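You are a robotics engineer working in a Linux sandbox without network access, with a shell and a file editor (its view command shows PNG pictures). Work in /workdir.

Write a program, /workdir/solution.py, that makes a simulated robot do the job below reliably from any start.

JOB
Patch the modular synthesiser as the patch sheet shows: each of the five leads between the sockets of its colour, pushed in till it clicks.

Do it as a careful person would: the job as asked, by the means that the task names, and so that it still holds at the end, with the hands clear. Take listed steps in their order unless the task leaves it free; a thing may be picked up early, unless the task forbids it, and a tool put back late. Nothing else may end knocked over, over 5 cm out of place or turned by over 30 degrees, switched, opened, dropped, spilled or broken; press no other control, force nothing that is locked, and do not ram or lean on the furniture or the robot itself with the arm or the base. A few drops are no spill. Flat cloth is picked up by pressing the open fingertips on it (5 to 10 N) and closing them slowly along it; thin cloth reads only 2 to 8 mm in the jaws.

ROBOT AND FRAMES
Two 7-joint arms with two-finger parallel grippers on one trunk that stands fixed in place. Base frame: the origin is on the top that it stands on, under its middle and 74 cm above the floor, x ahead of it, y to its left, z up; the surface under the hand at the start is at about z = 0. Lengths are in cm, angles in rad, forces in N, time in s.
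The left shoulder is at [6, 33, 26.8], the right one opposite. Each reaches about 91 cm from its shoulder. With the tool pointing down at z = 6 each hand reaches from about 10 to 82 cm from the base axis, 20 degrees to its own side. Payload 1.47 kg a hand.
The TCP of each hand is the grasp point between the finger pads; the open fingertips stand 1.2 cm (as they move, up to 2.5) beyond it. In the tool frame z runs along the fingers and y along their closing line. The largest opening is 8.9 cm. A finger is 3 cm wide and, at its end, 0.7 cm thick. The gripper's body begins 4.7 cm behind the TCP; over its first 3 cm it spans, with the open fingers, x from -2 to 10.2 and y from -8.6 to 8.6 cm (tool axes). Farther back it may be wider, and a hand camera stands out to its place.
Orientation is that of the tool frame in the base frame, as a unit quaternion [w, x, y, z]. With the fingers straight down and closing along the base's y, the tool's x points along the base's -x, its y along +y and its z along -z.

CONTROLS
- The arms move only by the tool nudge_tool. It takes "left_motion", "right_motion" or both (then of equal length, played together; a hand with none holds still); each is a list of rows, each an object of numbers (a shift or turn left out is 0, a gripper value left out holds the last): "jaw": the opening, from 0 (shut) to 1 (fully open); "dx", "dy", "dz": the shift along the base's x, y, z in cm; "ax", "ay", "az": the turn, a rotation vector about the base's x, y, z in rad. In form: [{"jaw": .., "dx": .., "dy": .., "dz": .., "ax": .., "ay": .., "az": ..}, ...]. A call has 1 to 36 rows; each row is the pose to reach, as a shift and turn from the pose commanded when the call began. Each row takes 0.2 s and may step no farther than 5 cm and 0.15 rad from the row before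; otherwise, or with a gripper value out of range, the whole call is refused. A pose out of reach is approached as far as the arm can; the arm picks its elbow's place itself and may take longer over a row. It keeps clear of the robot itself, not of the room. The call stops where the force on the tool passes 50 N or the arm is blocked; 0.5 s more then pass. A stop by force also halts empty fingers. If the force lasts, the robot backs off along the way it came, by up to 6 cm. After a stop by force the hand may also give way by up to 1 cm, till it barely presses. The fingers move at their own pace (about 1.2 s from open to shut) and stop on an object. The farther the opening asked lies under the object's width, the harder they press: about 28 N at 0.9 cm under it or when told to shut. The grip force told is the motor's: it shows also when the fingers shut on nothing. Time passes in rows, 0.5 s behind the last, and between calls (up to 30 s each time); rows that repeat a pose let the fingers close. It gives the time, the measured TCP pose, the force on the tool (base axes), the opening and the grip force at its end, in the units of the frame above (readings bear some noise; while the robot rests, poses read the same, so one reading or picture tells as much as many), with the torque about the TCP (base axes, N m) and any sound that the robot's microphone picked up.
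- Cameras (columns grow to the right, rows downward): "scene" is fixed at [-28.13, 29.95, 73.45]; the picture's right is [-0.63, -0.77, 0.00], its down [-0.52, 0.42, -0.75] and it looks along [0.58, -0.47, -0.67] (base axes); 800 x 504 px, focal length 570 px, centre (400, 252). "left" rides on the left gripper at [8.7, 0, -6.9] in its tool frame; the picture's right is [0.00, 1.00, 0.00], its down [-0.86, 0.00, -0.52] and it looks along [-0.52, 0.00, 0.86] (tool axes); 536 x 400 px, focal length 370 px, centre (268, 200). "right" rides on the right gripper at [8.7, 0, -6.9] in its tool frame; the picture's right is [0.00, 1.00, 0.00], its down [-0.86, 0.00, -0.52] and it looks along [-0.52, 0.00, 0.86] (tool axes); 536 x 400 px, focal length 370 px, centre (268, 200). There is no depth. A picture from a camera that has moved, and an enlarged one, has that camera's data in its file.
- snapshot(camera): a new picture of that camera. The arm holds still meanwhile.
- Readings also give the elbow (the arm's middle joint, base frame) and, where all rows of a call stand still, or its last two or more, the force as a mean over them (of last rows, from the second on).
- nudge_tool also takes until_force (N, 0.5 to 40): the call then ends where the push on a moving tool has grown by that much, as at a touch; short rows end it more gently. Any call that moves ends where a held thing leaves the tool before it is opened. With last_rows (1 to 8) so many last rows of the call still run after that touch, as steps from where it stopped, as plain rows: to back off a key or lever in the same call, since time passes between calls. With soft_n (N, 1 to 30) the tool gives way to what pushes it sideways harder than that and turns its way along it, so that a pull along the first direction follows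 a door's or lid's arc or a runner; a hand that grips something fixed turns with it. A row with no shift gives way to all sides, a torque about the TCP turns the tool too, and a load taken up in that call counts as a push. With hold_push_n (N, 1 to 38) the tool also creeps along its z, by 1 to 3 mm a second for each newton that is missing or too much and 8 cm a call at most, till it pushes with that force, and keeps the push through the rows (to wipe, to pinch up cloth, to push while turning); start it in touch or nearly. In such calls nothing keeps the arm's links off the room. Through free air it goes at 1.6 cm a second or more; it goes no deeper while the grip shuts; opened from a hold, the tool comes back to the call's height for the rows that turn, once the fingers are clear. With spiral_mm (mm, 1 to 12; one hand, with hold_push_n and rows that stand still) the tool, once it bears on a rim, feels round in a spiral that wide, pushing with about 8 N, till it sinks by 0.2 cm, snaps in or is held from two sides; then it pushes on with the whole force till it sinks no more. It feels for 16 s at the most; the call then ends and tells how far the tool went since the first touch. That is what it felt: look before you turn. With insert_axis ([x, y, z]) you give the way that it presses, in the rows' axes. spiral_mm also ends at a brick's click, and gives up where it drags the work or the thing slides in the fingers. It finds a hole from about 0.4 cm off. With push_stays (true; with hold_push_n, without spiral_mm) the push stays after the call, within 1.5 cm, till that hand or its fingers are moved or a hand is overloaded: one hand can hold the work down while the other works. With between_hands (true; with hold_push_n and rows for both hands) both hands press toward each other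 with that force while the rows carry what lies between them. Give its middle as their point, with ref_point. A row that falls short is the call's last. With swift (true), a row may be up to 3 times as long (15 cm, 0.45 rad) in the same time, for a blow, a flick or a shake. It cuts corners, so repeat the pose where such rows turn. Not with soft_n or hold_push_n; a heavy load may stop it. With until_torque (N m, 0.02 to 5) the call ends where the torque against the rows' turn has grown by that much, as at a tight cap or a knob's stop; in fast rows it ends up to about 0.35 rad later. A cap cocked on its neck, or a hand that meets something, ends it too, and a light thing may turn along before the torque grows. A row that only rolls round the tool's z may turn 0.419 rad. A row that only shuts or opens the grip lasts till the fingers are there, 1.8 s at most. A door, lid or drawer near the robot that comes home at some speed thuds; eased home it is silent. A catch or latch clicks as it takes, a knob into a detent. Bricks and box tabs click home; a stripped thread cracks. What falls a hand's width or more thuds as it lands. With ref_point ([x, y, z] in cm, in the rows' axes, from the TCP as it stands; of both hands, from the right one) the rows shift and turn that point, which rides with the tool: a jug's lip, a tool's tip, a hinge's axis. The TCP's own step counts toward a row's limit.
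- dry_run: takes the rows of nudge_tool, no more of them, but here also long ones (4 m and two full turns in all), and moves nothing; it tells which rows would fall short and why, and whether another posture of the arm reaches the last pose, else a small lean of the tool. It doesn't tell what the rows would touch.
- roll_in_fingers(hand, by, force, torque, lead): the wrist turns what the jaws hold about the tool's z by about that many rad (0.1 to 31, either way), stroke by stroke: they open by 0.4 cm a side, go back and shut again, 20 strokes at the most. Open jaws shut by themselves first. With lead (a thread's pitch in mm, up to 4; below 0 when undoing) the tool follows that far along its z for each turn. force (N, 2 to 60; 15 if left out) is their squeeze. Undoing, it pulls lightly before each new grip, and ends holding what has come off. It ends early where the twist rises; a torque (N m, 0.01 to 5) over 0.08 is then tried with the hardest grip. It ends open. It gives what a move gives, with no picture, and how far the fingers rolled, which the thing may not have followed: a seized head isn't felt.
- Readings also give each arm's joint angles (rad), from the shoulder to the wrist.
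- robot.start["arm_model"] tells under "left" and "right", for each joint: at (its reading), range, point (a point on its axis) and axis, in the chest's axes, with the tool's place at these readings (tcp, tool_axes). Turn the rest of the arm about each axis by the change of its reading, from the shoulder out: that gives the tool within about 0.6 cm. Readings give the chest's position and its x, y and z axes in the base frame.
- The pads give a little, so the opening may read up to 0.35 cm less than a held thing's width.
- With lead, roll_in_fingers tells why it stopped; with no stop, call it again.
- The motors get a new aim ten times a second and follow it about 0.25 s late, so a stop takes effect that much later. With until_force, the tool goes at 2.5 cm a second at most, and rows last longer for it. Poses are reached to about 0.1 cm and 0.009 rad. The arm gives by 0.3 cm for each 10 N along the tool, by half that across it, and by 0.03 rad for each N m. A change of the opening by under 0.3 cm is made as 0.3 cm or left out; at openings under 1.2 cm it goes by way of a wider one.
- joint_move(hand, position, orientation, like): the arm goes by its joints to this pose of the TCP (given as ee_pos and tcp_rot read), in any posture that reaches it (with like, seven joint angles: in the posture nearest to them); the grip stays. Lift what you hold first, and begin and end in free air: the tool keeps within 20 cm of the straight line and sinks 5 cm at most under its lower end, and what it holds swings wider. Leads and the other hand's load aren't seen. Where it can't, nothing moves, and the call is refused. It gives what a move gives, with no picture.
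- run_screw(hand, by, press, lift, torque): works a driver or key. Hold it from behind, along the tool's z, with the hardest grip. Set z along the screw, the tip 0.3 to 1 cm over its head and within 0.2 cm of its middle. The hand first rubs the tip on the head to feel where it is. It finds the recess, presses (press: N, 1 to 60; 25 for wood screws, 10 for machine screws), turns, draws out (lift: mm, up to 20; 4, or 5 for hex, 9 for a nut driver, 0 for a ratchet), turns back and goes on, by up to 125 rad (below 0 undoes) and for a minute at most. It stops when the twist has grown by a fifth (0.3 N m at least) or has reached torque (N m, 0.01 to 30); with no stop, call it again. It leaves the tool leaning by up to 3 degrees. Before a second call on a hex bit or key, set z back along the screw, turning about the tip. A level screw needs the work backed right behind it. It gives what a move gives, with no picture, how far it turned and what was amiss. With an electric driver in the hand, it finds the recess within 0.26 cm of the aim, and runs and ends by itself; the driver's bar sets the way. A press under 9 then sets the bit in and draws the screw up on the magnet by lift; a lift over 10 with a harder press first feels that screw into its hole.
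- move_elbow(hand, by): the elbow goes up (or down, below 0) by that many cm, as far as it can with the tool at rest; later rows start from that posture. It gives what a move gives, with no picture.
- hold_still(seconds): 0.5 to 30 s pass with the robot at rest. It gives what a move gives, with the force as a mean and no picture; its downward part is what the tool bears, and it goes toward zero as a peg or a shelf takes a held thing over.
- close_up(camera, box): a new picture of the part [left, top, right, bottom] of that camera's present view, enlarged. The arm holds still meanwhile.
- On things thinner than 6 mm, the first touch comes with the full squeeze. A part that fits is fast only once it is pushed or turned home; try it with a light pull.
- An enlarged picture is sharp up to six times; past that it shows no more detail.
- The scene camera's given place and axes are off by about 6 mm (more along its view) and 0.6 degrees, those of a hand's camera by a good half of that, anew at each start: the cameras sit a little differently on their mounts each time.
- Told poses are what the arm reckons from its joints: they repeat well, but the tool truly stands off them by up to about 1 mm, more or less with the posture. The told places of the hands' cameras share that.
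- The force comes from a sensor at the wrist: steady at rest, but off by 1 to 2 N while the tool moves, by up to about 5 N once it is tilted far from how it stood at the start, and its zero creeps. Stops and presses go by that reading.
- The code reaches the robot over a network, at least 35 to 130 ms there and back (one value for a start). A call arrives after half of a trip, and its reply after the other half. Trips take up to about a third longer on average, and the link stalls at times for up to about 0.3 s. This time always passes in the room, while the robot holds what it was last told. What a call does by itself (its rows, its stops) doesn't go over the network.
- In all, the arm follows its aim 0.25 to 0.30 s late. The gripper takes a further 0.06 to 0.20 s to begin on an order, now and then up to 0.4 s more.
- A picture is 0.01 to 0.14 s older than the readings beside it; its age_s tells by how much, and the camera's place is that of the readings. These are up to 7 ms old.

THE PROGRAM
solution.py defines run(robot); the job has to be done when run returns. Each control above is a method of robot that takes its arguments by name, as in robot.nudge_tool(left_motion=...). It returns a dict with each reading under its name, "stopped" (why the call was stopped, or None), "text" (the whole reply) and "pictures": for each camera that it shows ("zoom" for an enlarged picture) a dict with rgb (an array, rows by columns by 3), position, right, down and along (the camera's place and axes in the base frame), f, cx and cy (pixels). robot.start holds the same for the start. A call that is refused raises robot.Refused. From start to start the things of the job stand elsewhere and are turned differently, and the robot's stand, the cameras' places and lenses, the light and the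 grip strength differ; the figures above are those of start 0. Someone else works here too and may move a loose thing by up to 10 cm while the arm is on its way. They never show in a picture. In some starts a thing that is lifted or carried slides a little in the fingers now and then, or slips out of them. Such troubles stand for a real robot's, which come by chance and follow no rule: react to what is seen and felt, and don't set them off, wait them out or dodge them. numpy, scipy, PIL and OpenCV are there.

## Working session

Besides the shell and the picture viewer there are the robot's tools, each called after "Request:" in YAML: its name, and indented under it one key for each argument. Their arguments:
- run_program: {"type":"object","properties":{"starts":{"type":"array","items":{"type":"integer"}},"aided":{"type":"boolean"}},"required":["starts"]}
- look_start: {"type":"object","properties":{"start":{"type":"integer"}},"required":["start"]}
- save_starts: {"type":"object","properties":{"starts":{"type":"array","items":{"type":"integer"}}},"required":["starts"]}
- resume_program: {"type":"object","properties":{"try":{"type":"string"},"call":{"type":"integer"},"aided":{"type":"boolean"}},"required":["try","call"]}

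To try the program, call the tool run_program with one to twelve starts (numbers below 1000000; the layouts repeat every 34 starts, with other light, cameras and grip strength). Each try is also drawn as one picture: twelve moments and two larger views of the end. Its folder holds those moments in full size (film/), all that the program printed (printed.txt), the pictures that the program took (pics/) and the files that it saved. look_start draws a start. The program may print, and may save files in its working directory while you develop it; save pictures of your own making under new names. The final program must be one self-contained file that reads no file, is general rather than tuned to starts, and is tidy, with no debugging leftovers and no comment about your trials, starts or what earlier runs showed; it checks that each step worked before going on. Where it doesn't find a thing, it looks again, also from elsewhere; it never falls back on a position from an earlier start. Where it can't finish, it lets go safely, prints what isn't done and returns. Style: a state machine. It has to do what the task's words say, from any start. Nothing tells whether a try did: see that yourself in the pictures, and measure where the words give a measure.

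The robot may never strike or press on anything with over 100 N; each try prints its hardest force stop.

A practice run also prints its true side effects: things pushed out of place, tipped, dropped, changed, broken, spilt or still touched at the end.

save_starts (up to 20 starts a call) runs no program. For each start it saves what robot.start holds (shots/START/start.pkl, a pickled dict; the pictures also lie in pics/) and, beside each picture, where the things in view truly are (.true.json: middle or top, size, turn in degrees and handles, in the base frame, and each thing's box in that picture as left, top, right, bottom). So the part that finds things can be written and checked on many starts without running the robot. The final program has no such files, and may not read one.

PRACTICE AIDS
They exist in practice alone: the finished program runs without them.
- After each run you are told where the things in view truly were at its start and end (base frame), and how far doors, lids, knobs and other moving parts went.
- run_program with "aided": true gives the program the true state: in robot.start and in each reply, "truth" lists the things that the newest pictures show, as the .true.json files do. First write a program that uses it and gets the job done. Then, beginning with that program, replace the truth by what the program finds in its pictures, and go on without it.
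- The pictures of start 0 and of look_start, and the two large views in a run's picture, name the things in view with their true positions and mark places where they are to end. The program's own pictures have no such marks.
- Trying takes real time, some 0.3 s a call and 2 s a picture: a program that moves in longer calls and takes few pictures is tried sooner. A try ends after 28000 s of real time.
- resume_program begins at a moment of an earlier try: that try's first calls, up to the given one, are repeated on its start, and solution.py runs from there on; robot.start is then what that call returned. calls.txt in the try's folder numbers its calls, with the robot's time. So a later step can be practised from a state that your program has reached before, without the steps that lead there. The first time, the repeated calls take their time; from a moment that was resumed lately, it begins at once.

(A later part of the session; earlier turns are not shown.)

Request:
run_program:
  starts: [178,186,189,191,193,198,200,202,203,208,215,217]

```text
start 178: the program ran to its end; ended at 1570 s after 815 calls; force stops 0; side effects: none; picture: runs/040_start178/film.png
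truly, at the start (base frame, cm): red mini lead middle [26.5, -30.4, 0.3]; red mini plug middle [17.3, -28.0, 0.6], turned -92.0 degrees; red mini plug middle [17.2, -32.2, 0.6], turned -92.0 degrees; yellow mini lead middle [35.1, 21.9, 0.3]; yellow mini plug middle [26.5, 18.1, 0.6], turned -53.0 degrees; yellow mini plug middle [29.0, 14.7, 0.6], turned -53.0 degrees; green mini lead middle [24.2, -38.6, 0.3]; blue mini lead middle [37.6, 26.5, 0.4]; blue mini plug middle [28.7, 30.4, 0.6], turned -102.0 degrees; blue mini plug middle [28.2, 25.4, 0.6], turned -97.0 degrees; white mini lead middle [35.7, 46.4, 0.3]; white mini plug middle [27.0, 42.7, 0.6], turned -54.0 degrees; white mini plug middle [29.5, 39.3, 0.6], turned -54.0 degrees; patch sheet middle [39.5, -8.7, 14.7], turned -90.0 degrees; noise knob middle [23.4, -17.7, 5.5], turned to 0.0 degrees (shut 0.0, open 300.0); filter knob middle [23.0, -12.7, 5.5], turned to 220.0 degrees (shut 0.0, open 300.0)
truly, at the end (base frame, cm): red mini lead middle [33.2, 48.0, 1.5]; red mini plug middle [30.7, 38.7, 0.8], turned 156.0 degrees; red mini plug middle [32.4, 48.5, 0.6], turned -131.0 degrees; yellow mini lead middle [15.9, -0.7, 14.8]; yellow mini plug middle [13.0, 1.5, 5.7], turned -163.0 degrees; yellow mini plug middle [18.2, -3.1, 5.7], turned 73.0 degrees; green mini lead middle [17.4, -7.8, 10.0]; green mini plug middle [13.4, -3.5, 5.7], turned -165.0 degrees; green mini plug middle [19.0, -13.0, 5.7], turned 105.0 degrees; blue mini lead middle [17.4, -0.5, 9.5]; blue mini plug middle [12.6, 6.5, 5.7], turned -134.0 degrees; blue mini plug middle [18.6, -8.1, 5.7], turned 74.0 degrees; white mini lead middle [14.0, -11.6, 14.8]; white mini plug middle [14.2, -13.4, 5.7], turned 110.0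 degrees; white mini plug middle [13.8, -8.4, 5.7], turned -119.0 degrees; brown diffuser block middle [18.8, -68.4, 5.0], turned -91.0 degrees
truly, parts that move: noise knob turns from 0 (shut) to 300 (open) degrees: 0 at the start, 0 to 0 on the way, 0 at the end; filter knob turns from 0 (shut) to 300 (open) degrees: 220 at the start, 220 to 220 on the way, 220 at the end; envelope knob turns from 0 (shut) to 300 (open) degrees: 70 at the start, 70 to 70 on the way, 70 at the end; oscillator knob turns from 0 (shut) to 300 (open) degrees: 150 at the start, 150 to 150 on the way, 150 at the end; sequencer knob turns from 0 (shut) to 300 (open) degrees: 190 at the start, 190 to 190 on the way, 190 at the end; clock knob turns from 0 (shut) to 300 (open) degrees: 110 at the start, 110 to 110 on the way, 110 at the end
TAKE: the red plug has turned in the fingers
TAKE: there is no place to hand the plug over
TAKE: there is no place to hand the plug over
TAKE: there is no place to hand the plug over
TAKE: there is no place to hand the plug over
TAKE: there is no place to hand the plug over
TAKE: there is no place to hand the plug over
CATCH: the red plug does not hang in view
CATCH: the red plug does not hang in view
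CATCH: the red plug does not hang in view
CATCH: the red plug does not hang in view
CATCH: the red plug does not hang in view
Not patched: red

start 186: the program ran to its end; ended at 1174 s after 635 calls; force stops 0; side effects: none; picture: runs/040_start186/film.png
truly, at the start (base frame, cm): red mini lead middle [31.8, -26.9, 0.3]; red mini plug middle [23.4, -23.1, 0.6], turned -108.0 degrees; red mini plug middle [22.1, -27.1, 0.6], turned -108.0 degrees; yellow mini lead middle [19.4, 21.5, 0.3]; yellow mini plug middle [10.1, 23.7, 0.6], turned -91.0 degrees; yellow mini plug middle [10.1, 19.5, 0.6], turned -91.0 degrees; green mini lead middle [41.8, -29.6, 0.3]; green mini plug middle [32.5, -31.7, 0.6], turned -65.0 degrees; green mini plug middle [34.3, -35.5, 0.6], turned -65.0 degrees; blue mini lead middle [29.9, 25.5, 0.3]; blue mini plug middle [22.6, 31.5, 0.6], turned -117.0 degrees; blue mini plug middle [20.7, 27.8, 0.6], turned -117.0 degrees; white mini lead middle [29.5, 37.5, 0.3]; white mini plug middle [21.3, 42.2, 0.6], turned -107.0 degrees; white mini plug middle [20.1, 38.2, 0.6], turned -107.0 degrees; patch sheet middle [43.4, -1.0, 14.7], turned -90.0 degrees
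truly, at the end (base frame, cm): red mini lead middle [17.4, 8.0, 10.5]; red mini plug middle [20.1, 9.7, 5.7], turned 179.0 degrees; red mini plug middle [21.5, 4.9, 5.7], turned 116.0 degrees; yellow mini lead middle [23.4, 4.2, 9.6]; yellow mini plug middle [22.8, 0.1, 5.7], turned 94.0 degrees; yellow mini plug middle [16.8, 3.6, 5.7], turned -54.0 degrees; green mini lead middle [20.2, -6.1, 14.4]; green mini plug middle [25.6, -9.5, 5.8], turned 68.0 degrees; green mini plug middle [18.1, -1.2, 5.7], turned -174.0 degrees; blue mini lead middle [21.4, 3.3, 13.2]; blue mini plug middle [15.4, 8.4, 5.7], turned -70.0 degrees; blue mini plug middle [24.2, -4.7, 5.7], turned 75.0 degrees; white mini lead middle [23.8, -9.0, 10.6]; white mini plug middle [19.5, -6.0, 5.7], turned -138.0 degrees; white mini plug middle [20.8, -10.8, 5.7], turned 45.0 degrees; brown diffuser block middle [23.8, -63.4, 5.0], turned -91.0 degrees
truly, parts that move: noise knob turns from 0 (shut) to 300 (open) degrees: 0 at the start, 0 to 0 on the way, 0 at the end; envelope knob turns from 0 (shut) to 300 (open) degrees: 70 at the start, 70 to 70 on the way, 70 at the end; oscillator knob turns from 0 (shut) to 300 (open) degrees: 150 at the start, 150 to 150 on the way, 150 at the end; clock knob turns from 0 (shut) to 300 (open) degrees: 110 at the start, 110 to 110 on the way, 110 at the end; sequencer knob turns from 0 (shut) to 300 (open) degrees: 190 at the start, 190 to 190 on the way, 190 at the end; filter knob turns from 0 (shut) to 300 (open) degrees: 220 at the start, 220 to 220 on the way, 220 at the end
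TAKE: the yellow plug has turned in the fingers
All five leads are patched.

start 189: the program ran to its end; ended at 1201 s after 581 calls; force stops 0; side effects: none; picture: runs/040_start189/film.png
truly, at the start (base frame, cm): red mini lead middle [39.2, -21.5, 0.3]; red mini plug middle [31.7, -15.6, 0.6], turned -115.0 degrees; red mini plug middle [29.9, -19.4, 0.6], turned -115.0 degrees; yellow mini lead middle [28.0, 30.8, 0.3]; yellow mini plug middle [19.6, 35.1, 0.6], turned -104.0 degrees; yellow mini plug middle [18.5, 31.1, 0.6], turned -104.0 degrees; green mini lead middle [19.4, -24.4, 0.3]; green mini plug middle [11.7, -18.8, 0.6], turned -113.0 degrees; green mini plug middle [10.1, -22.6, 0.6], turned -114.0 degrees; blue mini lead middle [36.1, 45.1, 0.3]; blue mini plug middle [26.9, 42.6, 0.6], turned -62.0 degrees; blue mini plug middle [28.9, 38.9, 0.6], turned -62.0 degrees; white mini lead middle [39.1, 53.8, 0.3]; white mini plug middle [29.6, 54.2, 0.6], turned -80.0 degrees; white mini plug middle [30.3, 50.1, 0.6], turned -80.0 degrees; patch sheet middle [43.5, 7.8, 14.7], turned -87.0 degrees
truly, at the end (base frame, cm): red mini lead middle [23.2, 18.0, 14.4]; red mini plug middle [24.9, 22.1, 5.7], turned 162.0 degrees; red mini plug middle [24.3, 17.1, 5.8], turned 70.0 degrees; yellow mini lead middle [19.8, 13.8, 14.4]; yellow mini plug middle [23.7, 12.2, 5.7], turned 119.0 degrees; yellow mini plug middle [19.5, 17.7, 5.7], turned 134.0 degrees; green mini lead middle [17.6, 6.6, 11.5]; green mini plug middle [22.6, 2.2, 5.7], turned 44.0 degrees; green mini plug middle [18.9, 12.8, 5.7], turned 139.0 degrees; blue mini lead middle [23.3, 15.3, 13.4]; blue mini plug middle [20.1, 22.7, 5.7], turned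 163.0 degrees; blue mini plug middle [23.1, 7.3, 5.7], turned 33.0 degrees; white mini lead middle [19.3, 3.8, 9.7]; white mini plug middle [17.7, 2.8, 5.7], turned 27.0 degrees; white mini plug middle [18.3, 7.8, 5.7], turned -166.0 degrees; brown diffuser block middle [23.8, -53.4, 5.0], turned -91.0 degrees
truly, parts that move: noise knob turns from 0 (shut) to 300 (open) degrees: 0 at the start, 0 to 0 on the way, 0 at the end; clock knob turns from 0 (shut) to 300 (open) degrees: 110 at the start, 110 to 110 on the way, 110 at the end; oscillator knob turns from 0 (shut) to 300 (open) degrees: 150 at the start, 150 to 150 on the way, 150 at the end; filter knob turns from 0 (shut) to 300 (open) degrees: 220 at the start, 220 to 220 on the way, 220 at the end; envelope knob turns from 0 (shut) to 300 (open) degrees: 70 at the start, 70 to 70 on the way, 70 at the end; sequencer knob turns from 0 (shut) to 300 (open) degrees: 190 at the start, 190 to 190 on the way, 190 at the end
TAKE: the yellow plug has turned in the fingers
All five leads are patched.

start 191: the program ran to its end; ended at 1079 s after 600 calls; force stops 0; side effects: none; picture: runs/040_start191/film.png
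truly, at the start (base frame, cm): red mini lead middle [42.3, -34.2, 0.3]; red mini plug middle [33.0, -32.5, 0.6], turned -88.0 degrees; red mini plug middle [33.1, -36.7, 0.6], turned -88.0 degrees; yellow mini lead middle [40.1, 14.3, 0.3]; yellow mini plug middle [31.1, 17.4, 0.6], turned -96.0 degrees; yellow mini plug middle [30.6, 13.3, 0.6], turned -96.0 degrees; green mini lead middle [31.0, -39.7, 0.3]; green mini plug middle [22.4, -43.6, 0.6], turned -53.0 degrees; green mini plug middle [24.9, -46.9, 0.6], turned -53.0 degrees; blue mini lead middle [20.7, 21.8, 0.3]; blue mini plug middle [12.2, 26.1, 0.6], turned -104.0 degrees; blue mini plug middle [11.2, 22.0, 0.6], turned -104.0 degrees; white mini lead middle [41.9, 30.9, 0.3]; white mini plug middle [34.0, 36.1, 0.6], turned -111.0 degrees; white mini plug middle [32.5, 32.2, 0.6], turned -111.0 degrees; patch sheet middle [44.0, -9.7, 14.7], turned -92.0 degrees
truly, at the end (base frame, cm): red mini lead middle [27.0, -0.5, 14.9]; red mini plug middle [26.9, -3.4, 5.8], turned 37.0 degrees; red mini plug middle [27.6, 1.6, 5.7], turned -161.0 degrees; yellow mini lead middle [26.5, -4.3, 9.9]; yellow mini plug middle [22.0, -2.8, 5.7], turned -119.0 degrees; yellow mini plug middle [26.2, -8.4, 5.7], turned 62.0 degrees; green mini lead middle [23.6, -13.3, 10.8]; green mini plug middle [21.4, -7.7, 5.7], turned -160.0 degrees; green mini plug middle [24.9, -18.3, 5.7], turned 121.0 degrees; blue mini lead middle [25.1, -5.2, 13.9]; blue mini plug middle [22.7, 2.2, 5.7], turned -146.0 degrees; blue mini plug middle [25.5, -13.3, 5.8], turned 72.0 degrees; white mini lead middle [19.3, -15.7, 14.8]; white mini plug middle [20.0, -17.6, 5.7], turned 94.0 degrees; white mini plug middle [20.7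, -12.7, 5.7], turned -168.0 degrees; brown diffuser block middle [23.8, -73.4, 5.0], turned -91.0 degrees
truly, parts that move: noise knob turns from 0 (shut) to 300 (open) degrees: 0 at the start, 0 to 0 on the way, 0 at the end; envelope knob turns from 0 (shut) to 300 (open) degrees: 70 at the start, 70 to 70 on the way, 70 at the end; oscillator knob turns from 0 (shut) to 300 (open) degrees: 150 at the start, 150 to 150 on the way, 150 at the end; sequencer knob turns from 0 (shut) to 300 (open) degrees: 190 at the start, 190 to 190 on the way, 190 at the end; clock knob turns from 0 (shut) to 300 (open) degrees: 110 at the start, 110 to 110 on the way, 110 at the end; filter knob turns from 0 (shut) to 300 (open) degrees: 220 at the start, 220 to 220 on the way, 220 at the end
CATCH: the green plug does not hang still
CATCH: the green plug does not hang in view
CATCH: the left hand does not hold the green plug
All five leads are patched.

start 193: the program ran to its end; ended at 1063 s after 562 calls; force stops 0; side effects: none; picture: runs/040_start193/film.png
truly, at the start (base frame, cm): red mini lead middle [24.4, -29.0, 0.3]; red mini plug middle [16.2, -24.2, 0.6], turned -108.0 degrees; red mini plug middle [14.9, -28.1, 0.6], turned -108.0 degrees; yellow mini lead middle [39.1, 27.0, 0.3]; yellow mini plug middle [29.7, 28.0, 0.6], turned -83.0 degrees; yellow mini plug middle [30.2, 23.9, 0.6], turned -83.0 degrees; green mini lead middle [25.6, -42.0, 0.3]; green mini plug middle [18.1, -36.1, 0.6], turned -115.0 degrees; green mini plug middle [16.3, -39.9, 0.6], turned -115.0 degrees; blue mini lead middle [23.3, 28.0, 0.3]; blue mini plug middle [14.6, 28.0, 0.6], turned -90.0 degrees; blue mini plug middle [14.6, 23.8, 0.6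], turned -90.0 degrees; white mini lead middle [33.9, 45.1, 0.3]; white mini plug middle [24.6, 47.1, 0.6], turned -89.0 degrees; white mini plug middle [24.7, 42.9, 0.6], turned -89.0 degrees; patch sheet middle [43.5, -4.3, 14.7], turned -89.0 degrees
truly, at the end (base frame, cm): red mini lead middle [25.5, 6.1, 14.5]; red mini plug middle [27.1, 4.1, 5.7], turned 73.0 degrees; red mini plug middle [27.6, 9.1, 5.7], turned -161.0 degrees; yellow mini lead middle [23.4, 1.7, 14.7]; yellow mini plug middle [22.3, 4.6, 5.7], turned -155.0 degrees; yellow mini plug middle [26.6, -0.9, 5.7], turned 79.0 degrees; green mini lead middle [21.8, -6.0, 14.3]; green mini plug middle [25.6, -10.8, 5.7], turned 45.0 degrees; green mini plug middle [21.8, -0.4, 5.7], turned -162.0 degrees; blue mini lead middle [25.9, 2.4, 13.3]; blue mini plug middle [22.7, 9.6, 5.7], turned -154.0 degrees; blue mini plug middle [26.1, -5.8, 5.7], turned 72.0 degrees; white mini lead middle [24.0, -8.1, 9.0]; white mini plug middle [21.3, -5.4, 5.7], turned -121.0 degrees; white mini plug middle [20.8, -10.3, 5.7], turned 47.0 degrees; brown diffuser block middle [23.8, -63.4, 5.0], turned -91.0 degrees
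truly, parts that move: noise knob turns from 0 (shut) to 300 (open) degrees: 0 at the start, 0 to 0 on the way, 0 at the end; envelope knob turns from 0 (shut) to 300 (open) degrees: 70 at the start, 70 to 70 on the way, 70 at the end; oscillator knob turns from 0 (shut) to 300 (open) degrees: 150 at the start, 150 to 150 on the way, 150 at the end; clock knob turns from 0 (shut) to 300 (open) degrees: 110 at the start, 110 to 110 on the way, 110 at the end; sequencer knob turns from 0 (shut) to 300 (open) degrees: 190 at the start, 190 to 190 on the way, 190 at the end; filter knob turns from 0 (shut) to 300 (open) degrees: 220 at the start, 220 to 220 on the way, 220 at the end
All five leads are patched.

start 198: the program crashed; ended at 1206 s after 576 calls; force stops 0; side effects: mini white a is still touched; picture: runs/040_start198/film.png
truly, at the start (base frame, cm): red mini lead middle [39.2, -34.7, 0.3]; red mini plug middle [30.2, -31.8, 0.6], turned -96.0 degrees; red mini plug middle [29.8, -35.9, 0.6], turned -95.0 degrees; yellow mini lead middle [27.4, 9.8, 0.3]; yellow mini plug middle [19.3, 14.7, 0.6], turned -108.0 degrees; yellow mini plug middle [18.0, 10.7, 0.6], turned -108.0 degrees; green mini lead middle [25.5, -39.7, 0.3]; green mini plug middle [18.4, -45.3, 0.6], turned -56.0 degrees; blue mini lead middle [38.2, 20.7, 0.3]; blue mini plug middle [29.4, 24.0, 0.6], turned -98.0 degrees; blue mini plug middle [28.8, 19.9, 0.6], turned -98.0 degrees; white mini lead middle [19.3, 18.5, 0.3]; white mini plug middle [10.0, 20.5, 0.6], turned -89.0 degrees; white mini plug middle [10.1, 16.3, 0.6], turned -89.0 degrees; clock knob middle [31.0, 1.6, 5.5], turned to 110.0 degrees (shut 0.0, open 300.0); patch sheet middle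 [43.8, -11.4, 14.7], turned -91.0 degrees
truly, at the end (base frame, cm): red mini lead middle [24.9, -1.3, 14.5]; red mini plug middle [26.5, -3.0, 5.7], turned 112.0 degrees; red mini plug middle [27.0, 2.0, 5.7], turned -174.0 degrees; yellow mini lead middle [27.4, 9.8, 0.3]; yellow mini plug middle [19.3, 14.7, 0.6], turned -109.0 degrees; yellow mini plug middle [18.0, 10.7, 0.6], turned -108.0 degrees; green mini lead middle [26.2, -11.6, 12.5]; green mini plug middle [21.2, -7.5, 5.7], turned -155.0 degrees; green mini plug middle [25.1, -18.0, 5.7], turned 61.0 degrees; blue mini lead middle [24.9, -4.4, 13.9]; blue mini plug middle [22.1, 2.4, 5.7], turned -138.0 degrees; blue mini plug middle [25.6, -12.9, 5.7], turned 32.0 degrees; white mini lead middle [20.2, 3.0, 39.6]; white mini plug middle [22.0, 10.6, 50.2], turned 176.0 degrees; white mini plug middle [18.2, 4.0, 24.9], turned 5.0 degrees; clock knob middle [31.0, 1.6, 5.5], turned to 110.0 degrees (shut 0.0, open 300.0)
truly, parts that move: clock knob turns from 0 (shut) to 300 (open) degrees: 110 at the start, 110 to 110 on the way, 110 at the end; sequencer knob turns from 0 (shut) to 300 (open) degrees: 190 at the start, 190 to 190 on the way, 190 at the end; noise knob turns from 0 (shut) to 300 (open) degrees: 0 at the start, 0 to 0 on the way, 0 at the end; filter knob turns from 0 (shut) to 300 (open) degrees: 220 at the start, 220 to 220 on the way, 220 at the end; oscillator knob turns from 0 (shut) to 300 (open) degrees: 150 at the start, 150 to 150 on the way, 150 at the end; envelope knob turns from 0 (shut) to 300 (open) degrees: 70 at the start, 70 to 70 on the way, 70 at the end
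TAKE: the white plug has turned in the fingers
TAKE: there is no place to hand the plug over
TAKE: there is no place to hand the plug over
TAKE: there is no place to hand the plug over
TAKE: there is no place to hand the plug over
TAKE: there is no place to hand the plug over
TAKE: there is no place to hand the plug over
CATCH: the white plug does not hang in view
CATCH: the white plug does not hang in view
CATCH: the white plug does not hang in view
Traceback (most recent call last):
  File "solution.py", line 2511, in run
    Job(robot).run()
    ~~~~~~~~~~~~~~^^
  File "solution.py", line 1916, in run
    self.step()
    ~~~~~~~~~^^
  File "solution.py", line 1923, in step
    self.state = getattr(self, self.state.name.lower())()
                 ~~~~~~~~~~~~~~~~~~~~~~~~~~~~~~~~~~~~~~^^
  File "solution.py", line 2218, in catch
    plug, _ = self.eyes.plug_in_air(hand, self.colour, plug, catch_approach(grip)[2:3], (0.2, 0.2, 0.2, 6), seen)
              ~~~~~~~~~~~~~~~~~~~~~^^^^^^^^^^^^^^^^^^^^^^^^^^^^^^^^^^^^^^^^^^^^^^^^^^^^^^^^^^^^^^^^^^^^^^^^^^^^^^
  File "solution.py", line 1359, in plug_in_air
    plug = fit_airborne(likenesses, guess, doubt)
  File "solution.py", line 1108, in fit_airborne
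    return family.fit(likenesses, draws, 6 / lean * np.r_[np.eye(5)[3:], -np.eye(5)[3:]])
           ~~~~~~~~~~^^^^^^^^^^^^^^^^^^^^^^^^^^^^^^^^^^^^^^^^^^^^^^^^^^^^^^^^^^^^^^^^^^^^
  File "solution.py", line 1089, in fit
    for rough in self.search(likenesses, draws):
                 ~~~~~~~~~~~^^^^^^^^^^^^^^^^^^^
  File "solution.py", line 1050, in search
    hints = np.array([like.hints(*self.plugs(values)) for like in likenesses])
ValueError: setting an array element with a sequence. The requested array has an inhomogeneous shape after 1 dimensions. The detected shape was (3,) + inhomogeneous part.

start 200: the program ran to its end; ended at 1288 s after 740 calls; force stops 0; side effects: none; picture: runs/040_start200/film.png
truly, at the start (base frame, cm): yellow mini lead middle [37.3, 32.1, 0.3]; yellow mini plug middle [28.0, 30.6, 0.6], turned -68.0 degrees; yellow mini plug middle [29.5, 26.7, 0.6], turned -68.0 degrees; green mini lead middle [38.0, -33.6, 0.3]; blue mini lead middle [24.9, 37.2, 0.3]; blue mini plug middle [15.4, 37.2, 0.6], turned -77.0 degrees; blue mini plug middle [16.3, 33.1, 0.6], turned -77.0 degrees; white mini lead middle [33.8, 50.2, 0.3]; white mini plug middle [24.6, 52.1, 0.6], turned -89.0 degrees; white mini plug middle [24.6, 47.9, 0.6], turned -89.0 degrees; patch sheet middle [44.5, 2.7, 14.7], turned -90.0 degrees; filter knob middle [30.6, -3.3, 5.5], turned to 220.0 degrees (shut 0.0, open 300.0); noise knob middle [31.2, -8.3, 5.5], turned to 0.0 degrees (shut 0.0, open 300.0); envelope knob middle [29.9, 1.7, 5.5], turned to 70.0 degrees (shut 0.0, open 300.0); oscillator knob middle [29.3, 6.6, 5.5], turned to 150.0 degrees (shut 0.0, open 300.0); clock knob middle [28.0, 16.5, 5.5], turned to 110.0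 degrees (shut 0.0, open 300.0)
truly, at the end (base frame, cm): red mini lead middle [23.9, 14.3, 14.8]; red mini plug middle [24.1, 16.0, 5.7], turned -158.0 degrees; red mini plug middle [24.7, 11.1, 5.7], turned 81.0 degrees; yellow mini lead middle [22.5, 10.1, 13.4]; yellow mini plug middle [25.3, 6.1, 5.7], turned 90.0 degrees; green mini lead middle [22.6, 0.6, 14.6]; green mini plug middle [26.6, -3.8, 5.7], turned 58.0 degrees; blue mini lead middle [24.9, 37.2, 0.3]; blue mini plug middle [15.4, 37.2, 0.6], turned -77.0 degrees; blue mini plug middle [16.3, 33.1, 0.6], turned -77.0 degrees; white mini lead middle [23.7, -2.8, 11.7]; brown diffuser block middle [23.8, -58.4, 5.0], turned -91.0 degrees; teal diffuser block middle [16.3, -58.4, 3.8], turned -93.0 degrees; teal diffuser block middle [16.3, -66.2, 3.8], turned -86.0 degrees; orange diffuser block middle [8.8, -58.4, 2.5], turned -97.0 degrees; orange diffuser block middle [8.8, -66.2, 2.5], turned -85.0 degrees
truly, parts that move: filter knob turns from 0 (shut) to 300 (open) degrees: 220 at the start, 220 to 220 on the way, 220 at the end; noise knob turns from 0 (shut) to 300 (open) degrees: 0 at the start, 0 to 0 on the way, 0 at the end; envelope knob turns from 0 (shut) to 300 (open) degrees: 70 at the start, 70 to 70 on the way, 70 at the end; oscillator knob turns from 0 (shut) to 300 (open) degrees: 150 at the start, 150 to 150 on the way, 150 at the end; clock knob turns from 0 (shut) to 300 (open) degrees: 110 at the start, 110 to 110 on the way, 110 at the end; sequencer knob turns from 0 (shut) to 300 (open) degrees: 190 at the start, 190 to 190 on the way, 190 at the end
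CLEAR: the left hand fell short
CLEAR: the left hand fell short
CLEAR: the left hand fell short
CLEAR: the left hand fell short
CLEAR: the left hand fell short
CLEAR: the left hand fell short
CLEAR: the left hand fell short
CLEAR: the left hand fell short
CLEAR: the left hand fell short
CLEAR: the left hand fell short
CLEAR: the left hand fell short
CLEAR: the left hand fell short
CLEAR: the left hand fell short
CLEAR: the left hand fell short
CLEAR: the left hand fell short
Not patched: blue

start 202: the program ran to its end; ended at 1183 s after 640 calls; force stops 0; side effects: none; picture: runs/040_start202/film.png
truly, at the start (base frame, cm): red mini lead middle [27.5, -29.5, 0.3]; yellow mini lead middle [18.1, 4.2, 0.3]; yellow mini plug middle [10.8, 10.2, 0.6], turned -117.0 degrees; yellow mini plug middle [8.9, 6.5, 0.6], turned -117.0 degrees; green mini lead middle [33.0, -37.9, 0.3]; blue mini lead middle [17.5, 22.0, 0.3]; blue mini plug middle [8.1, 20.7, 0.6], turned -69.0 degrees; blue mini plug middle [9.6, 16.8, 0.6], turned -69.0 degrees; white mini lead middle [35.2, 32.7, 0.3]; white mini plug middle [25.8, 34.3, 0.6], turned -87.0 degrees; white mini plug middle [26.1, 30.1, 0.6], turned -87.0 degrees; clock knob middle [31.7, 2.4, 5.5], turned to 110.0 degrees (shut 0.0, open 300.0); patch sheet middle [43.4, -11.0, 14.7], turned -90.0 degrees; sequencer knob middle [31.2, -2.6, 5.5], turned to 190.0 degrees (shut 0.0, open 300.0); oscillator knob middle [30.6, -7.6, 5.5], turned to 150.0 degrees (shut 0.0, open 300.0); noise knob middle [28.9, -22.5, 5.5], turned to 0.0 degrees (shut 0.0, open 300.0)
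truly, at the end (base frame, cm): red mini lead middle [25.8, 5.1, 13.0]; red mini plug middle [27.6, 7.0, 5.7], turned -154.0 degrees; red mini plug middle [27.0, 2.0, 5.7], turned 69.0 degrees; yellow mini lead middle [23.0, -2.9, 11.3]; yellow mini plug middle [26.4, -2.9, 5.7], turned 65.0 degrees; yellow mini plug middle [22.1, 2.6, 5.7], turned -122.0 degrees; green mini lead middle [25.1, -7.8, 10.1]; green mini plug middle [21.6, -2.4, 5.7], turned -155.0 degrees; green mini plug middle [25.2, -12.9, 5.7], turned 81.0 degrees; blue mini lead middle [25.3, 0.4, 13.7]; blue mini plug middle [22.7, 7.6, 5.7], turned -158.0 degrees; blue mini plug middle [25.8, -7.9, 5.7], turned 73.0 degrees; white mini lead middle [20.2, -10.3, 14.9]; white mini plug middle [20.4, -12.3, 5.7], turned 66.0 degrees; white mini plug middle [21.0, -7.3, 5.7], turned -167.0 degrees
truly, parts that move: clock knob turns from 0 (shut) to 300 (open) degrees: 110 at the start, 110 to 110 on the way, 110 at the end; sequencer knob turns from 0 (shut) to 300 (open) degrees: 190 at the start, 190 to 190 on the way, 190 at the end; oscillator knob turns from 0 (shut) to 300 (open) degrees: 150 at the start, 150 to 150 on the way, 150 at the end; noise knob turns from 0 (shut) to 300 (open) degrees: 0 at the start, 0 to 0 on the way, 0 at the end; filter knob turns from 0 (shut) to 300 (open) degrees: 220 at the start, 220 to 220 on the way, 220 at the end; envelope knob turns from 0 (shut) to 300 (open) degrees: 70 at the start, 70 to 70 on the way, 70 at the end
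FREE: stopped in row 19 (left hand): the held thing left the tool; the commanded pose is now the measured one
CATCH: the green plug does not hang still
All five leads are patched.

start 203: the program ran to its end; ended at 2100 s after 1100 calls; force stops 0; side effects: none; picture: runs/040_start203/film.png
truly, at the start (base frame, cm): red mini lead middle [39.9, -44.1, 0.3]; red mini plug middle [30.3, -44.2, 0.6], turned -55.0 degrees; red mini plug middle [32.7, -47.6, 0.6], turned -55.0 degrees; yellow mini lead middle [31.2, 0.6, 0.3]; yellow mini plug middle [22.7, 4.8, 0.6], turned -104.0 degrees; yellow mini plug middle [21.7, 0.7, 0.6], turned -104.0 degrees; green mini lead middle [17.5, -55.7, 0.3]; green mini plug middle [9.7, -50.2, 0.6], turned -112.0 degrees; green mini plug middle [8.1, -54.1, 0.6], turned -112.0 degrees; blue mini lead middle [39.4, 10.9, 0.3]; blue mini plug middle [32.0, 16.8, 0.6], turned -116.0 degrees; blue mini plug middle [30.1, 13.0, 0.6], turned -116.0 degrees; white mini lead middle [31.3, 23.3, 0.3]; white mini plug middle [21.8, 23.4, 0.6], turned -78.0 degrees; white mini plug middle [22.7, 19.3, 0.6], turned -78.0 degrees; clock knob middle [29.4, -9.4, 5.5], turned to 110.0 degrees (shut 0.0, open 300.0)
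truly, at the end (base frame, cm): red mini lead middle [24.8, -9.8, 13.6]; red mini plug middle [26.0, -14.8, 5.7], turned 54.0 degrees; red mini plug middle [25.5, -9.9, 5.7], turned 158.0 degrees; yellow mini lead middle [25.0, -17.0, 8.0]; yellow mini plug middle [21.1, -15.3, 5.8], turned -101.0 degrees; yellow mini plug middle [26.6, -19.8, 5.7], turned 58.0 degrees; green mini lead middle [26.6, -24.1, 12.1]; green mini plug middle [21.7, -20.4, 5.7], turned 120.0 degrees; green mini plug middle [27.6, -29.7, 5.7], turned -78.0 degrees; blue mini lead middle [26.0, -17.0, 13.0]; blue mini plug middle [20.6, -10.4, 5.7], turned -112.0 degrees; blue mini plug middle [27.1, -24.8, 5.7], turned 42.0 degrees; white mini lead middle [21.8, -28.2, 14.7]; white mini plug middle [22.2, -25.3, 5.7], turned -7.0 degrees; white mini plug middle [22.8, -30.3, 5.7], turned -106.0 degrees; noise knob middle [32.2, -34.3, 5.5], turned to 0.0 degrees (shut 0.0, open 300.0)
truly, parts that move: clock knob turns from 0 (shut) to 300 (open) degrees: 110 at the start, 110 to 110 on the way, 110 at the end; noise knob turns from 0 (shut) to 300 (open) degrees: 0 at the start, 0 to 0 on the way, 0 at the end; sequencer knob turns from 0 (shut) to 300 (open) degrees: 190 at the start, 190 to 190 on the way, 190 at the end; oscillator knob turns from 0 (shut) to 300 (open) degrees: 150 at the start, 150 to 150 on the way, 150 at the end; envelope knob turns from 0 (shut) to 300 (open) degrees: 70 at the start, 70 to 70 on the way, 70 at the end; filter knob turns from 0 (shut) to 300 (open) degrees: 220 at the start, 220 to 220 on the way, 220 at the end
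TAKE: the green plug has turned in the fingers
TAKE: there is no place to hand the plug over
TAKE: there is no place to hand the plug over
TAKE: there is no place to hand the plug over
TAKE: there is no place to hand the plug over
TAKE: there is no place to hand the plug over
TAKE: there is no place to hand the plug over
CATCH: the red plug hangs awry
CATCH: the green plug does not hang in view
CATCH: the green plug does not hang in view
CATCH: the green plug does not hang in view
CATCH: the green plug hangs awry
INSERT_SECOND: the right hand fell short
INSERT_SECOND: the green plug does not click in
INSERT_SECOND: the pin does not meet the panel
INSERT_SECOND: the pin does not meet the panel
INSERT_SECOND: the pin does not meet the panel
INSERT_SECOND: the pin does not meet the panel
INSERT_SECOND: the pin does not meet the panel
CATCH: the green plug does not hang in view
CATCH: the green plug does not hang in view
CATCH: the green plug does not hang in view
TAKE: the green plug has turned in the fingers
All five leads are patched.

start 208: the program ran to its end; ended at 1750 s after 914 calls; force stops 0; side effects: none; picture: runs/040_start208/film.png
truly, at the start (base frame, cm): red mini lead middle [18.1, -14.7, 0.3]; red mini plug middle [10.1, -9.6, 0.6], turned -109.0 degrees; red mini plug middle [8.7, -13.6, 0.6], turned -109.0 degrees; yellow mini lead middle [21.7, 21.7, 0.3]; yellow mini plug middle [13.4, 26.2, 0.6], turned -106.0 degrees; yellow mini plug middle [12.3, 22.2, 0.6], turned -106.0 degrees; green mini lead middle [26.8, -24.3, 0.3]; green mini plug middle [17.8, -21.2, 0.6], turned -96.0 degrees; green mini plug middle [17.4, -25.4, 0.6], turned -96.0 degrees; blue mini lead middle [29.9, 33.0, 0.3]; blue mini plug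 middle [20.6, 31.3, 0.6], turned -67.0 degrees; blue mini plug middle [22.2, 27.4, 0.6], turned -67.0 degrees; white mini lead middle [26.2, 41.0, 0.3]; white mini plug middle [18.4, 46.2, 0.6], turned -111.0 degrees; white mini plug middle [16.9, 42.3, 0.6], turned -111.0 degrees; patch sheet middle [42.6, -0.9, 14.7], turned -91.0 degrees
truly, at the end (base frame, cm): red mini lead middle [17.1, -14.8, 0.3]; red mini plug middle [10.0, -9.5, 0.7], turned -112.0 degrees; red mini plug middle [9.3, -10.6, 1.4], turned -136.0 degrees; yellow mini lead middle [20.8, 0.6, 14.6]; yellow mini plug middle [21.6, -1.7, 5.7], turned 76.0 degrees; yellow mini plug middle [17.0, 3.5, 5.7], turned -81.0 degrees; green mini lead middle [14.1, -7.5, 6.9]; green mini plug middle [16.7, -1.5, 5.7], turned -143.0 degrees; green mini plug middle [21.0, -11.7, 5.7], turned 105.0 degrees; blue mini lead middle [17.9, 0.8, 14.0]; blue mini plug middle [21.3, -6.7, 5.7], turned 77.0 degrees; blue mini plug middle [17.3, 8.5, 5.7], turned 145.0 degrees; white mini lead middle [12.6, -10.8, 6.7]; white mini plug middle [16.1, -11.4, 5.7], turned 86.0 degrees; white mini plug middle [16.4, -6.4, 5.7], turned -164.0 degrees; brown diffuser block middle [23.8, -63.4, 5.0], turned -91.0 degrees
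truly, parts that move: noise knob turns from 0 (shut) to 300 (open) degrees: 0 at the start, 0 to 0 on the way, 0 at the end; oscillator knob turns from 0 (shut) to 300 (open) degrees: 150 at the start, 150 to 150 on the way, 150 at the end; envelope knob turns from 0 (shut) to 300 (open) degrees: 70 at the start, 70 to 70 on the way, 70 at the end; clock knob turns from 0 (shut) to 300 (open) degrees: 110 at the start, 110 to 110 on the way, 110 at the end; sequencer knob turns from 0 (shut) to 300 (open) degrees: 190 at the start, 190 to 190 on the way, 190 at the end; filter knob turns from 0 (shut) to 300 (open) degrees: 220 at the start, 220 to 220 on the way, 220 at the end
CATCH: the white plug does not hang still
TAKE: the green plug has turned in the fingers
TAKE: the yellow plug has turned in the fingers
CLEAR: something is in the way of the plug
CLEAR: the red lead is caught
PICK: something is in the way of the plug
RECOVER: the right hand has no way back
RECOVER: the right hand has no way back
RECOVER: the right hand has no way back
CLEAR: the red lead is caught
CHOOSE: the red lead is out of reach
CHOOSE: the red lead is out of reach
CHOOSE: the red lead is out of reach
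CHOOSE: the red lead is out of reach
CHOOSE: the red lead is out of reach
CHOOSE: the red lead is out of reach
Not patched: red

start 215: the program ran to its end; ended at 1237 s after 694 calls; force stops 1, the hardest at 50 N; side effects: none; picture: runs/040_start215/film.png
truly, at the start (base frame, cm): red mini lead middle [42.2, -34.6, 0.3]; red mini plug middle [32.5, -35.2, 0.6], turned -61.0 degrees; red mini plug middle [34.5, -38.9, 0.6], turned -61.0 degrees; yellow mini lead middle [19.1, 5.0, 0.3]; yellow mini plug middle [11.5, 10.6, 0.6], turned -113.0 degrees; yellow mini plug middle [9.8, 6.8, 0.6], turned -114.0 degrees; green mini lead middle [17.1, -44.3, 0.3]; blue mini lead middle [29.1, 21.1, 0.3]; blue mini plug middle [20.0, 23.8, 0.6], turned -93.0 degrees; blue mini plug middle [19.7, 19.6, 0.6], turned -93.0 degrees; white mini lead middle [36.4, 29.4, 0.3]; white mini plug middle [29.6, 36.1, 0.6], turned -122.0 degrees; white mini plug middle [27.4, 32.5, 0.6], turned -122.0 degrees; patch sheet middle [42.9, -11.1, 14.7], turned -90.0 degrees; noise knob middle [31.9, -21.2, 5.5], turned to 0.0 degrees (shut 0.0, open 300.0); filter knob middle [31.5, -16.2, 5.5], turned to 220.0 degrees (shut 0.0, open 300.0)
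truly, at the end (base frame, cm): red mini lead middle [23.5, -1.5, 10.6]; red mini plug middle [26.2, -6.0, 5.7], turned 81.0 degrees; red mini plug middle [25.9, -1.0, 5.7], turned 157.0 degrees; yellow mini lead middle [22.1, -9.9, 14.4]; yellow mini plug middle [26.5, -11.0, 5.7], turned 73.0 degrees; yellow mini plug middle [21.3, -6.3, 5.7], turned -162.0 degrees; green mini lead middle [26.4, -15.1, 9.7]; green mini plug middle [21.6, -11.3, 5.7], turned -175.0 degrees; green mini plug middle [27.2, -21.0, 5.7], turned 68.0 degrees; blue mini lead middle [22.6, -9.1, 13.9]; blue mini plug middle [26.8, -16.0, 5.7], turned 45.0 degrees; blue mini plug middle [21.0, -1.4, 5.7], turned -138.0 degrees; white mini lead middle [24.7, -20.1, 11.7]; white mini plug middle [22.0, -16.3, 5.7], turned -112.0 degrees; white mini plug middle [22.3, -21.3, 5.7], turned 40.0 degrees; noise knob middle [31.5, -25.7, 5.5], turned to 0.0 degrees (shut 0.0, open 300.0)
truly, parts that move: noise knob turns from 0 (shut) to 300 (open) degrees: 0 at the start, 0 to 0 on the way, 0 at the end; filter knob turns from 0 (shut) to 300 (open) degrees: 220 at the start, 220 to 220 on the way, 220 at the end; oscillator knob turns from 0 (shut) to 300 (open) degrees: 150 at the start, 150 to 150 on the way, 150 at the end; envelope knob turns from 0 (shut) to 300 (open) degrees: 70 at the start, 70 to 70 on the way, 70 at the end; sequencer knob turns from 0 (shut) to 300 (open) degrees: 190 at the start, 190 to 190 on the way, 190 at the end; clock knob turns from 0 (shut) to 300 (open) degrees: 110 at the start, 110 to 110 on the way, 110 at the end
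INSERT_FIRST: stopped in row 1 (left hand): the force on the tool passed its limit at 50 N (the readings are from after the stop); the commanded pose is now the measured one
PICK: the right hand fell short
All five leads are patched.

start 217: the program ran to its end; ended at 1486 s after 645 calls; force stops 0; side effects: none; picture: runs/040_start217/film.png
truly, at the start (base frame, cm): red mini lead middle [30.0, -25.5, 0.3]; red mini plug middle [20.6, -24.6, 0.6], turned -57.0 degrees; red mini plug middle [22.9, -28.2, 0.6], turned -57.0 degrees; yellow mini lead middle [28.9, 19.8, 0.3]; yellow mini plug middle [19.6, 21.7, 0.6], turned -88.0 degrees; yellow mini plug middle [19.7, 17.5, 0.6], turned -88.0 degrees; green mini lead middle [24.0, -40.7, 0.3]; blue mini lead middle [12.5, 22.1, 0.3]; blue mini plug middle [3.1, 20.9, 0.6], turned -70.0 degrees; blue mini plug middle [4.5, 17.0, 0.6], turned -70.0 degrees; white mini lead middle [29.5, 36.7, 0.3]; white mini plug middle [20.0, 36.9, 0.6], turned -79.0 degrees; white mini plug middle [20.8, 32.8, 0.6], turned -79.0 degrees; patch sheet middle [38.9, -3.8, 14.7], turned -90.0 degrees; filter knob middle [23.7, -11.9, 5.5], turned to 220.0 degrees (shut 0.0, open 300.0); noise knob middle [23.2, -16.8, 5.5], turned to 0.0 degrees (shut 0.0, open 300.0)
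truly, at the end (base frame, cm): red mini lead middle [19.3, 7.6, 9.7]; red mini plug middle [21.4, 3.5, 5.7], turned 58.0 degrees; red mini plug middle [21.9, 8.5, 5.7], turned -166.0 degrees; yellow mini lead middle [17.8, 0.9, 14.7]; yellow mini plug middle [16.5, 4.0, 5.7], turned -172.0 degrees; yellow mini plug middle [20.8, -1.5, 5.7], turned 112.0 degrees; green mini lead middle [16.1, -6.7, 14.4]; green mini plug middle [19.7, -11.4, 5.7], turned 83.0 degrees; green mini plug middle [16.0, -0.9, 5.7], turned -172.0 degrees; blue mini lead middle [17.5, 1.2, 14.0]; blue mini plug middle [20.3, -6.5, 5.7], turned 74.0 degrees; blue mini plug middle [17.1, 9.0, 5.7], turned 144.0 degrees; white mini lead middle [14.6, -9.1, 14.8]; white mini plug middle [14.9, -10.9, 5.7], turned 90.0 degrees; white mini plug middle [15.4, -5.9, 5.7], turned -166.0 degrees; brown diffuser block middle [18.8, -68.4, 5.0], turned -91.0 degrees
truly, parts that move: filter knob turns from 0 (shut) to 300 (open) degrees: 220 at the start, 220 to 220 on the way, 220 at the end; noise knob turns from 0 (shut) to 300 (open) degrees: 0 at the start, 0 to 0 on the way, 0 at the end; envelope knob turns from 0 (shut) to 300 (open) degrees: 70 at the start, 70 to 70 on the way, 70 at the end; oscillator knob turns from 0 (shut) to 300 (open) degrees: 150 at the start, 150 to 150 on the way, 150 at the end; clock knob turns from 0 (shut) to 300 (open) degrees: 110 at the start, 110 to 110 on the way, 110 at the end; sequencer knob turns from 0 (shut) to 300 (open) degrees: 190 at the start, 190 to 190 on the way, 190 at the end
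All five leads are patched.
```

```bash
cd /workdir; head -3 runs/040_start200/calls.txt | cut -c1-200; sed -n '545,575p' runs/040_start200/calls.txt | cut -c1-210; ls runs/040_start178/pics | sed -n '1,6p'; ls runs/040_start178/pics | wc -l; for s in 178 198 203; do echo == $s; grep -n "hold_still" runs/040_start$s/calls.txt | awk -F: '{printf "%s ",$1}'; echo; done; sed -n '/    def move/,/    def grip/p' src/b_motion.py
```

```text
1 1.4 s nudge_tool
2 3.8 s joint_move
3 6.1 s joint_move
545 973.3 s joint_move
546 973.4 s close_up
547 975.3 s nudge_tool
548 976.4 s nudge_tool
549 977.2 s nudge_tool
550 978.7 s hold_still
551 979.9 s nudge_tool
552 981.3 s nudge_tool
553 984.0 s nudge_tool
554 985.4 s joint_move
555 987.5 s nudge_tool
556 989.5 s joint_move
557 991.6 s joint_move
558 991.6 s snapshot
559 994.2 s joint_move
560 994.2 s snapshot
561 996.9 s joint_move
562 996.9 s snapshot
563 1000.2 s joint_move
564 1006.1 s nudge_tool
565 1008.4 s joint_move
566 1008.4 s close_up
567 1010.1 s nudge_tool
568 1011.2 s nudge_tool
569 1012.8 s nudge_tool
570 1014.5 s hold_still
571 1015.6 s nudge_tool
572 1017.0 s nudge_tool
573 1019.6 s nudge_tool
574 1021.1 s joint_move
575 1023.3 s nudge_tool
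000_left.json
000_left.png
000_right.json
000_right.png
000_scene.json
000_scene.png
280
== 178
59 164 279 321 328 329 330 331 332 333 378 469 563 568 573 578 589 594 599 604 617 622 627 632 646 651 656 661 675 680 685 690 
== 198
80 85 129 134 135 136 137 138 139 206 297 389 484 489 494 499 510 515 520 525 535 540 545 550 560 565 570 
== 203
69 177 221 226 227 228 229 230 231 281 370 375 387 480 570 575 580 585 595 600 605 610 621 626 631 636 648 653 658 669 674 734 823 830 837 844 851 858 910 915 920 925 935 940 945 950 961 966 971 976 988 993 998 1042 
    def move(self, goals, jaw=None, step=4.0, rest=0, attempts=2, **options):
        """Move in a straight line.  Tells whether a touch that was felt for ended it."""
        goals = {h: np.r_[g[:3], self.pose[h][3] + wrap(g[3] - self.pose[h][3]), g[4:]]
                 for h, g in goals.items()}
        starts = {h: self.pose[h].copy() for h in goals}
        count = max(row_count(starts[h], goals[h], step, 7.5) for h in goals)
        shares = list(np.arange(1, count + 1) / count) + [1.0] * rest
        for first in range(0, len(shares), 36):
            part = shares[first:first + 36]
            motion = {h + "_motion": self.rows(h, [starts[h] + (goals[h] - starts[h]) * s
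                                                   for s in part], jaw) for h in goals}
            reply = self.call("nudge_tool", **motion, **options)
            if reply["stopped"]:
                if "until_force" in options and "left the tool" not in reply["stopped"]:
                    return True
                raise Trouble(reply["stopped"])
        for hand, goal in goals.items():
            if attempts and (np.linalg.norm(self.pose[hand][:3] - goal[:3]) > 0.5
                             or np.abs(wrap(self.pose[hand][3:] - goal[3:])).max() > 3):
                if attempts == 1:
                    raise Trouble(f"the {hand} hand fell short")
                return self.move(goals, jaw, step, rest, attempts - 1, **options)
        return False

    def rows(self, hand, poses, jaw=None):
        here = self.pose[hand]
        back = axes_of(here).T
        rows = []
        for pose in poses:
            values = np.r_[pose[:3] - here[:3], rotvec_of(axes_of(pose) @ back)]
            rows.append(dict(zip(("dx", "dy", "dz", "ax", "ay", "az"), map(float, values))))
            if jaw is not None:
                rows[-1]["jaw"] = float(jaw / OPENING)
        return rows

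    def grip(self, hand, opening):
```

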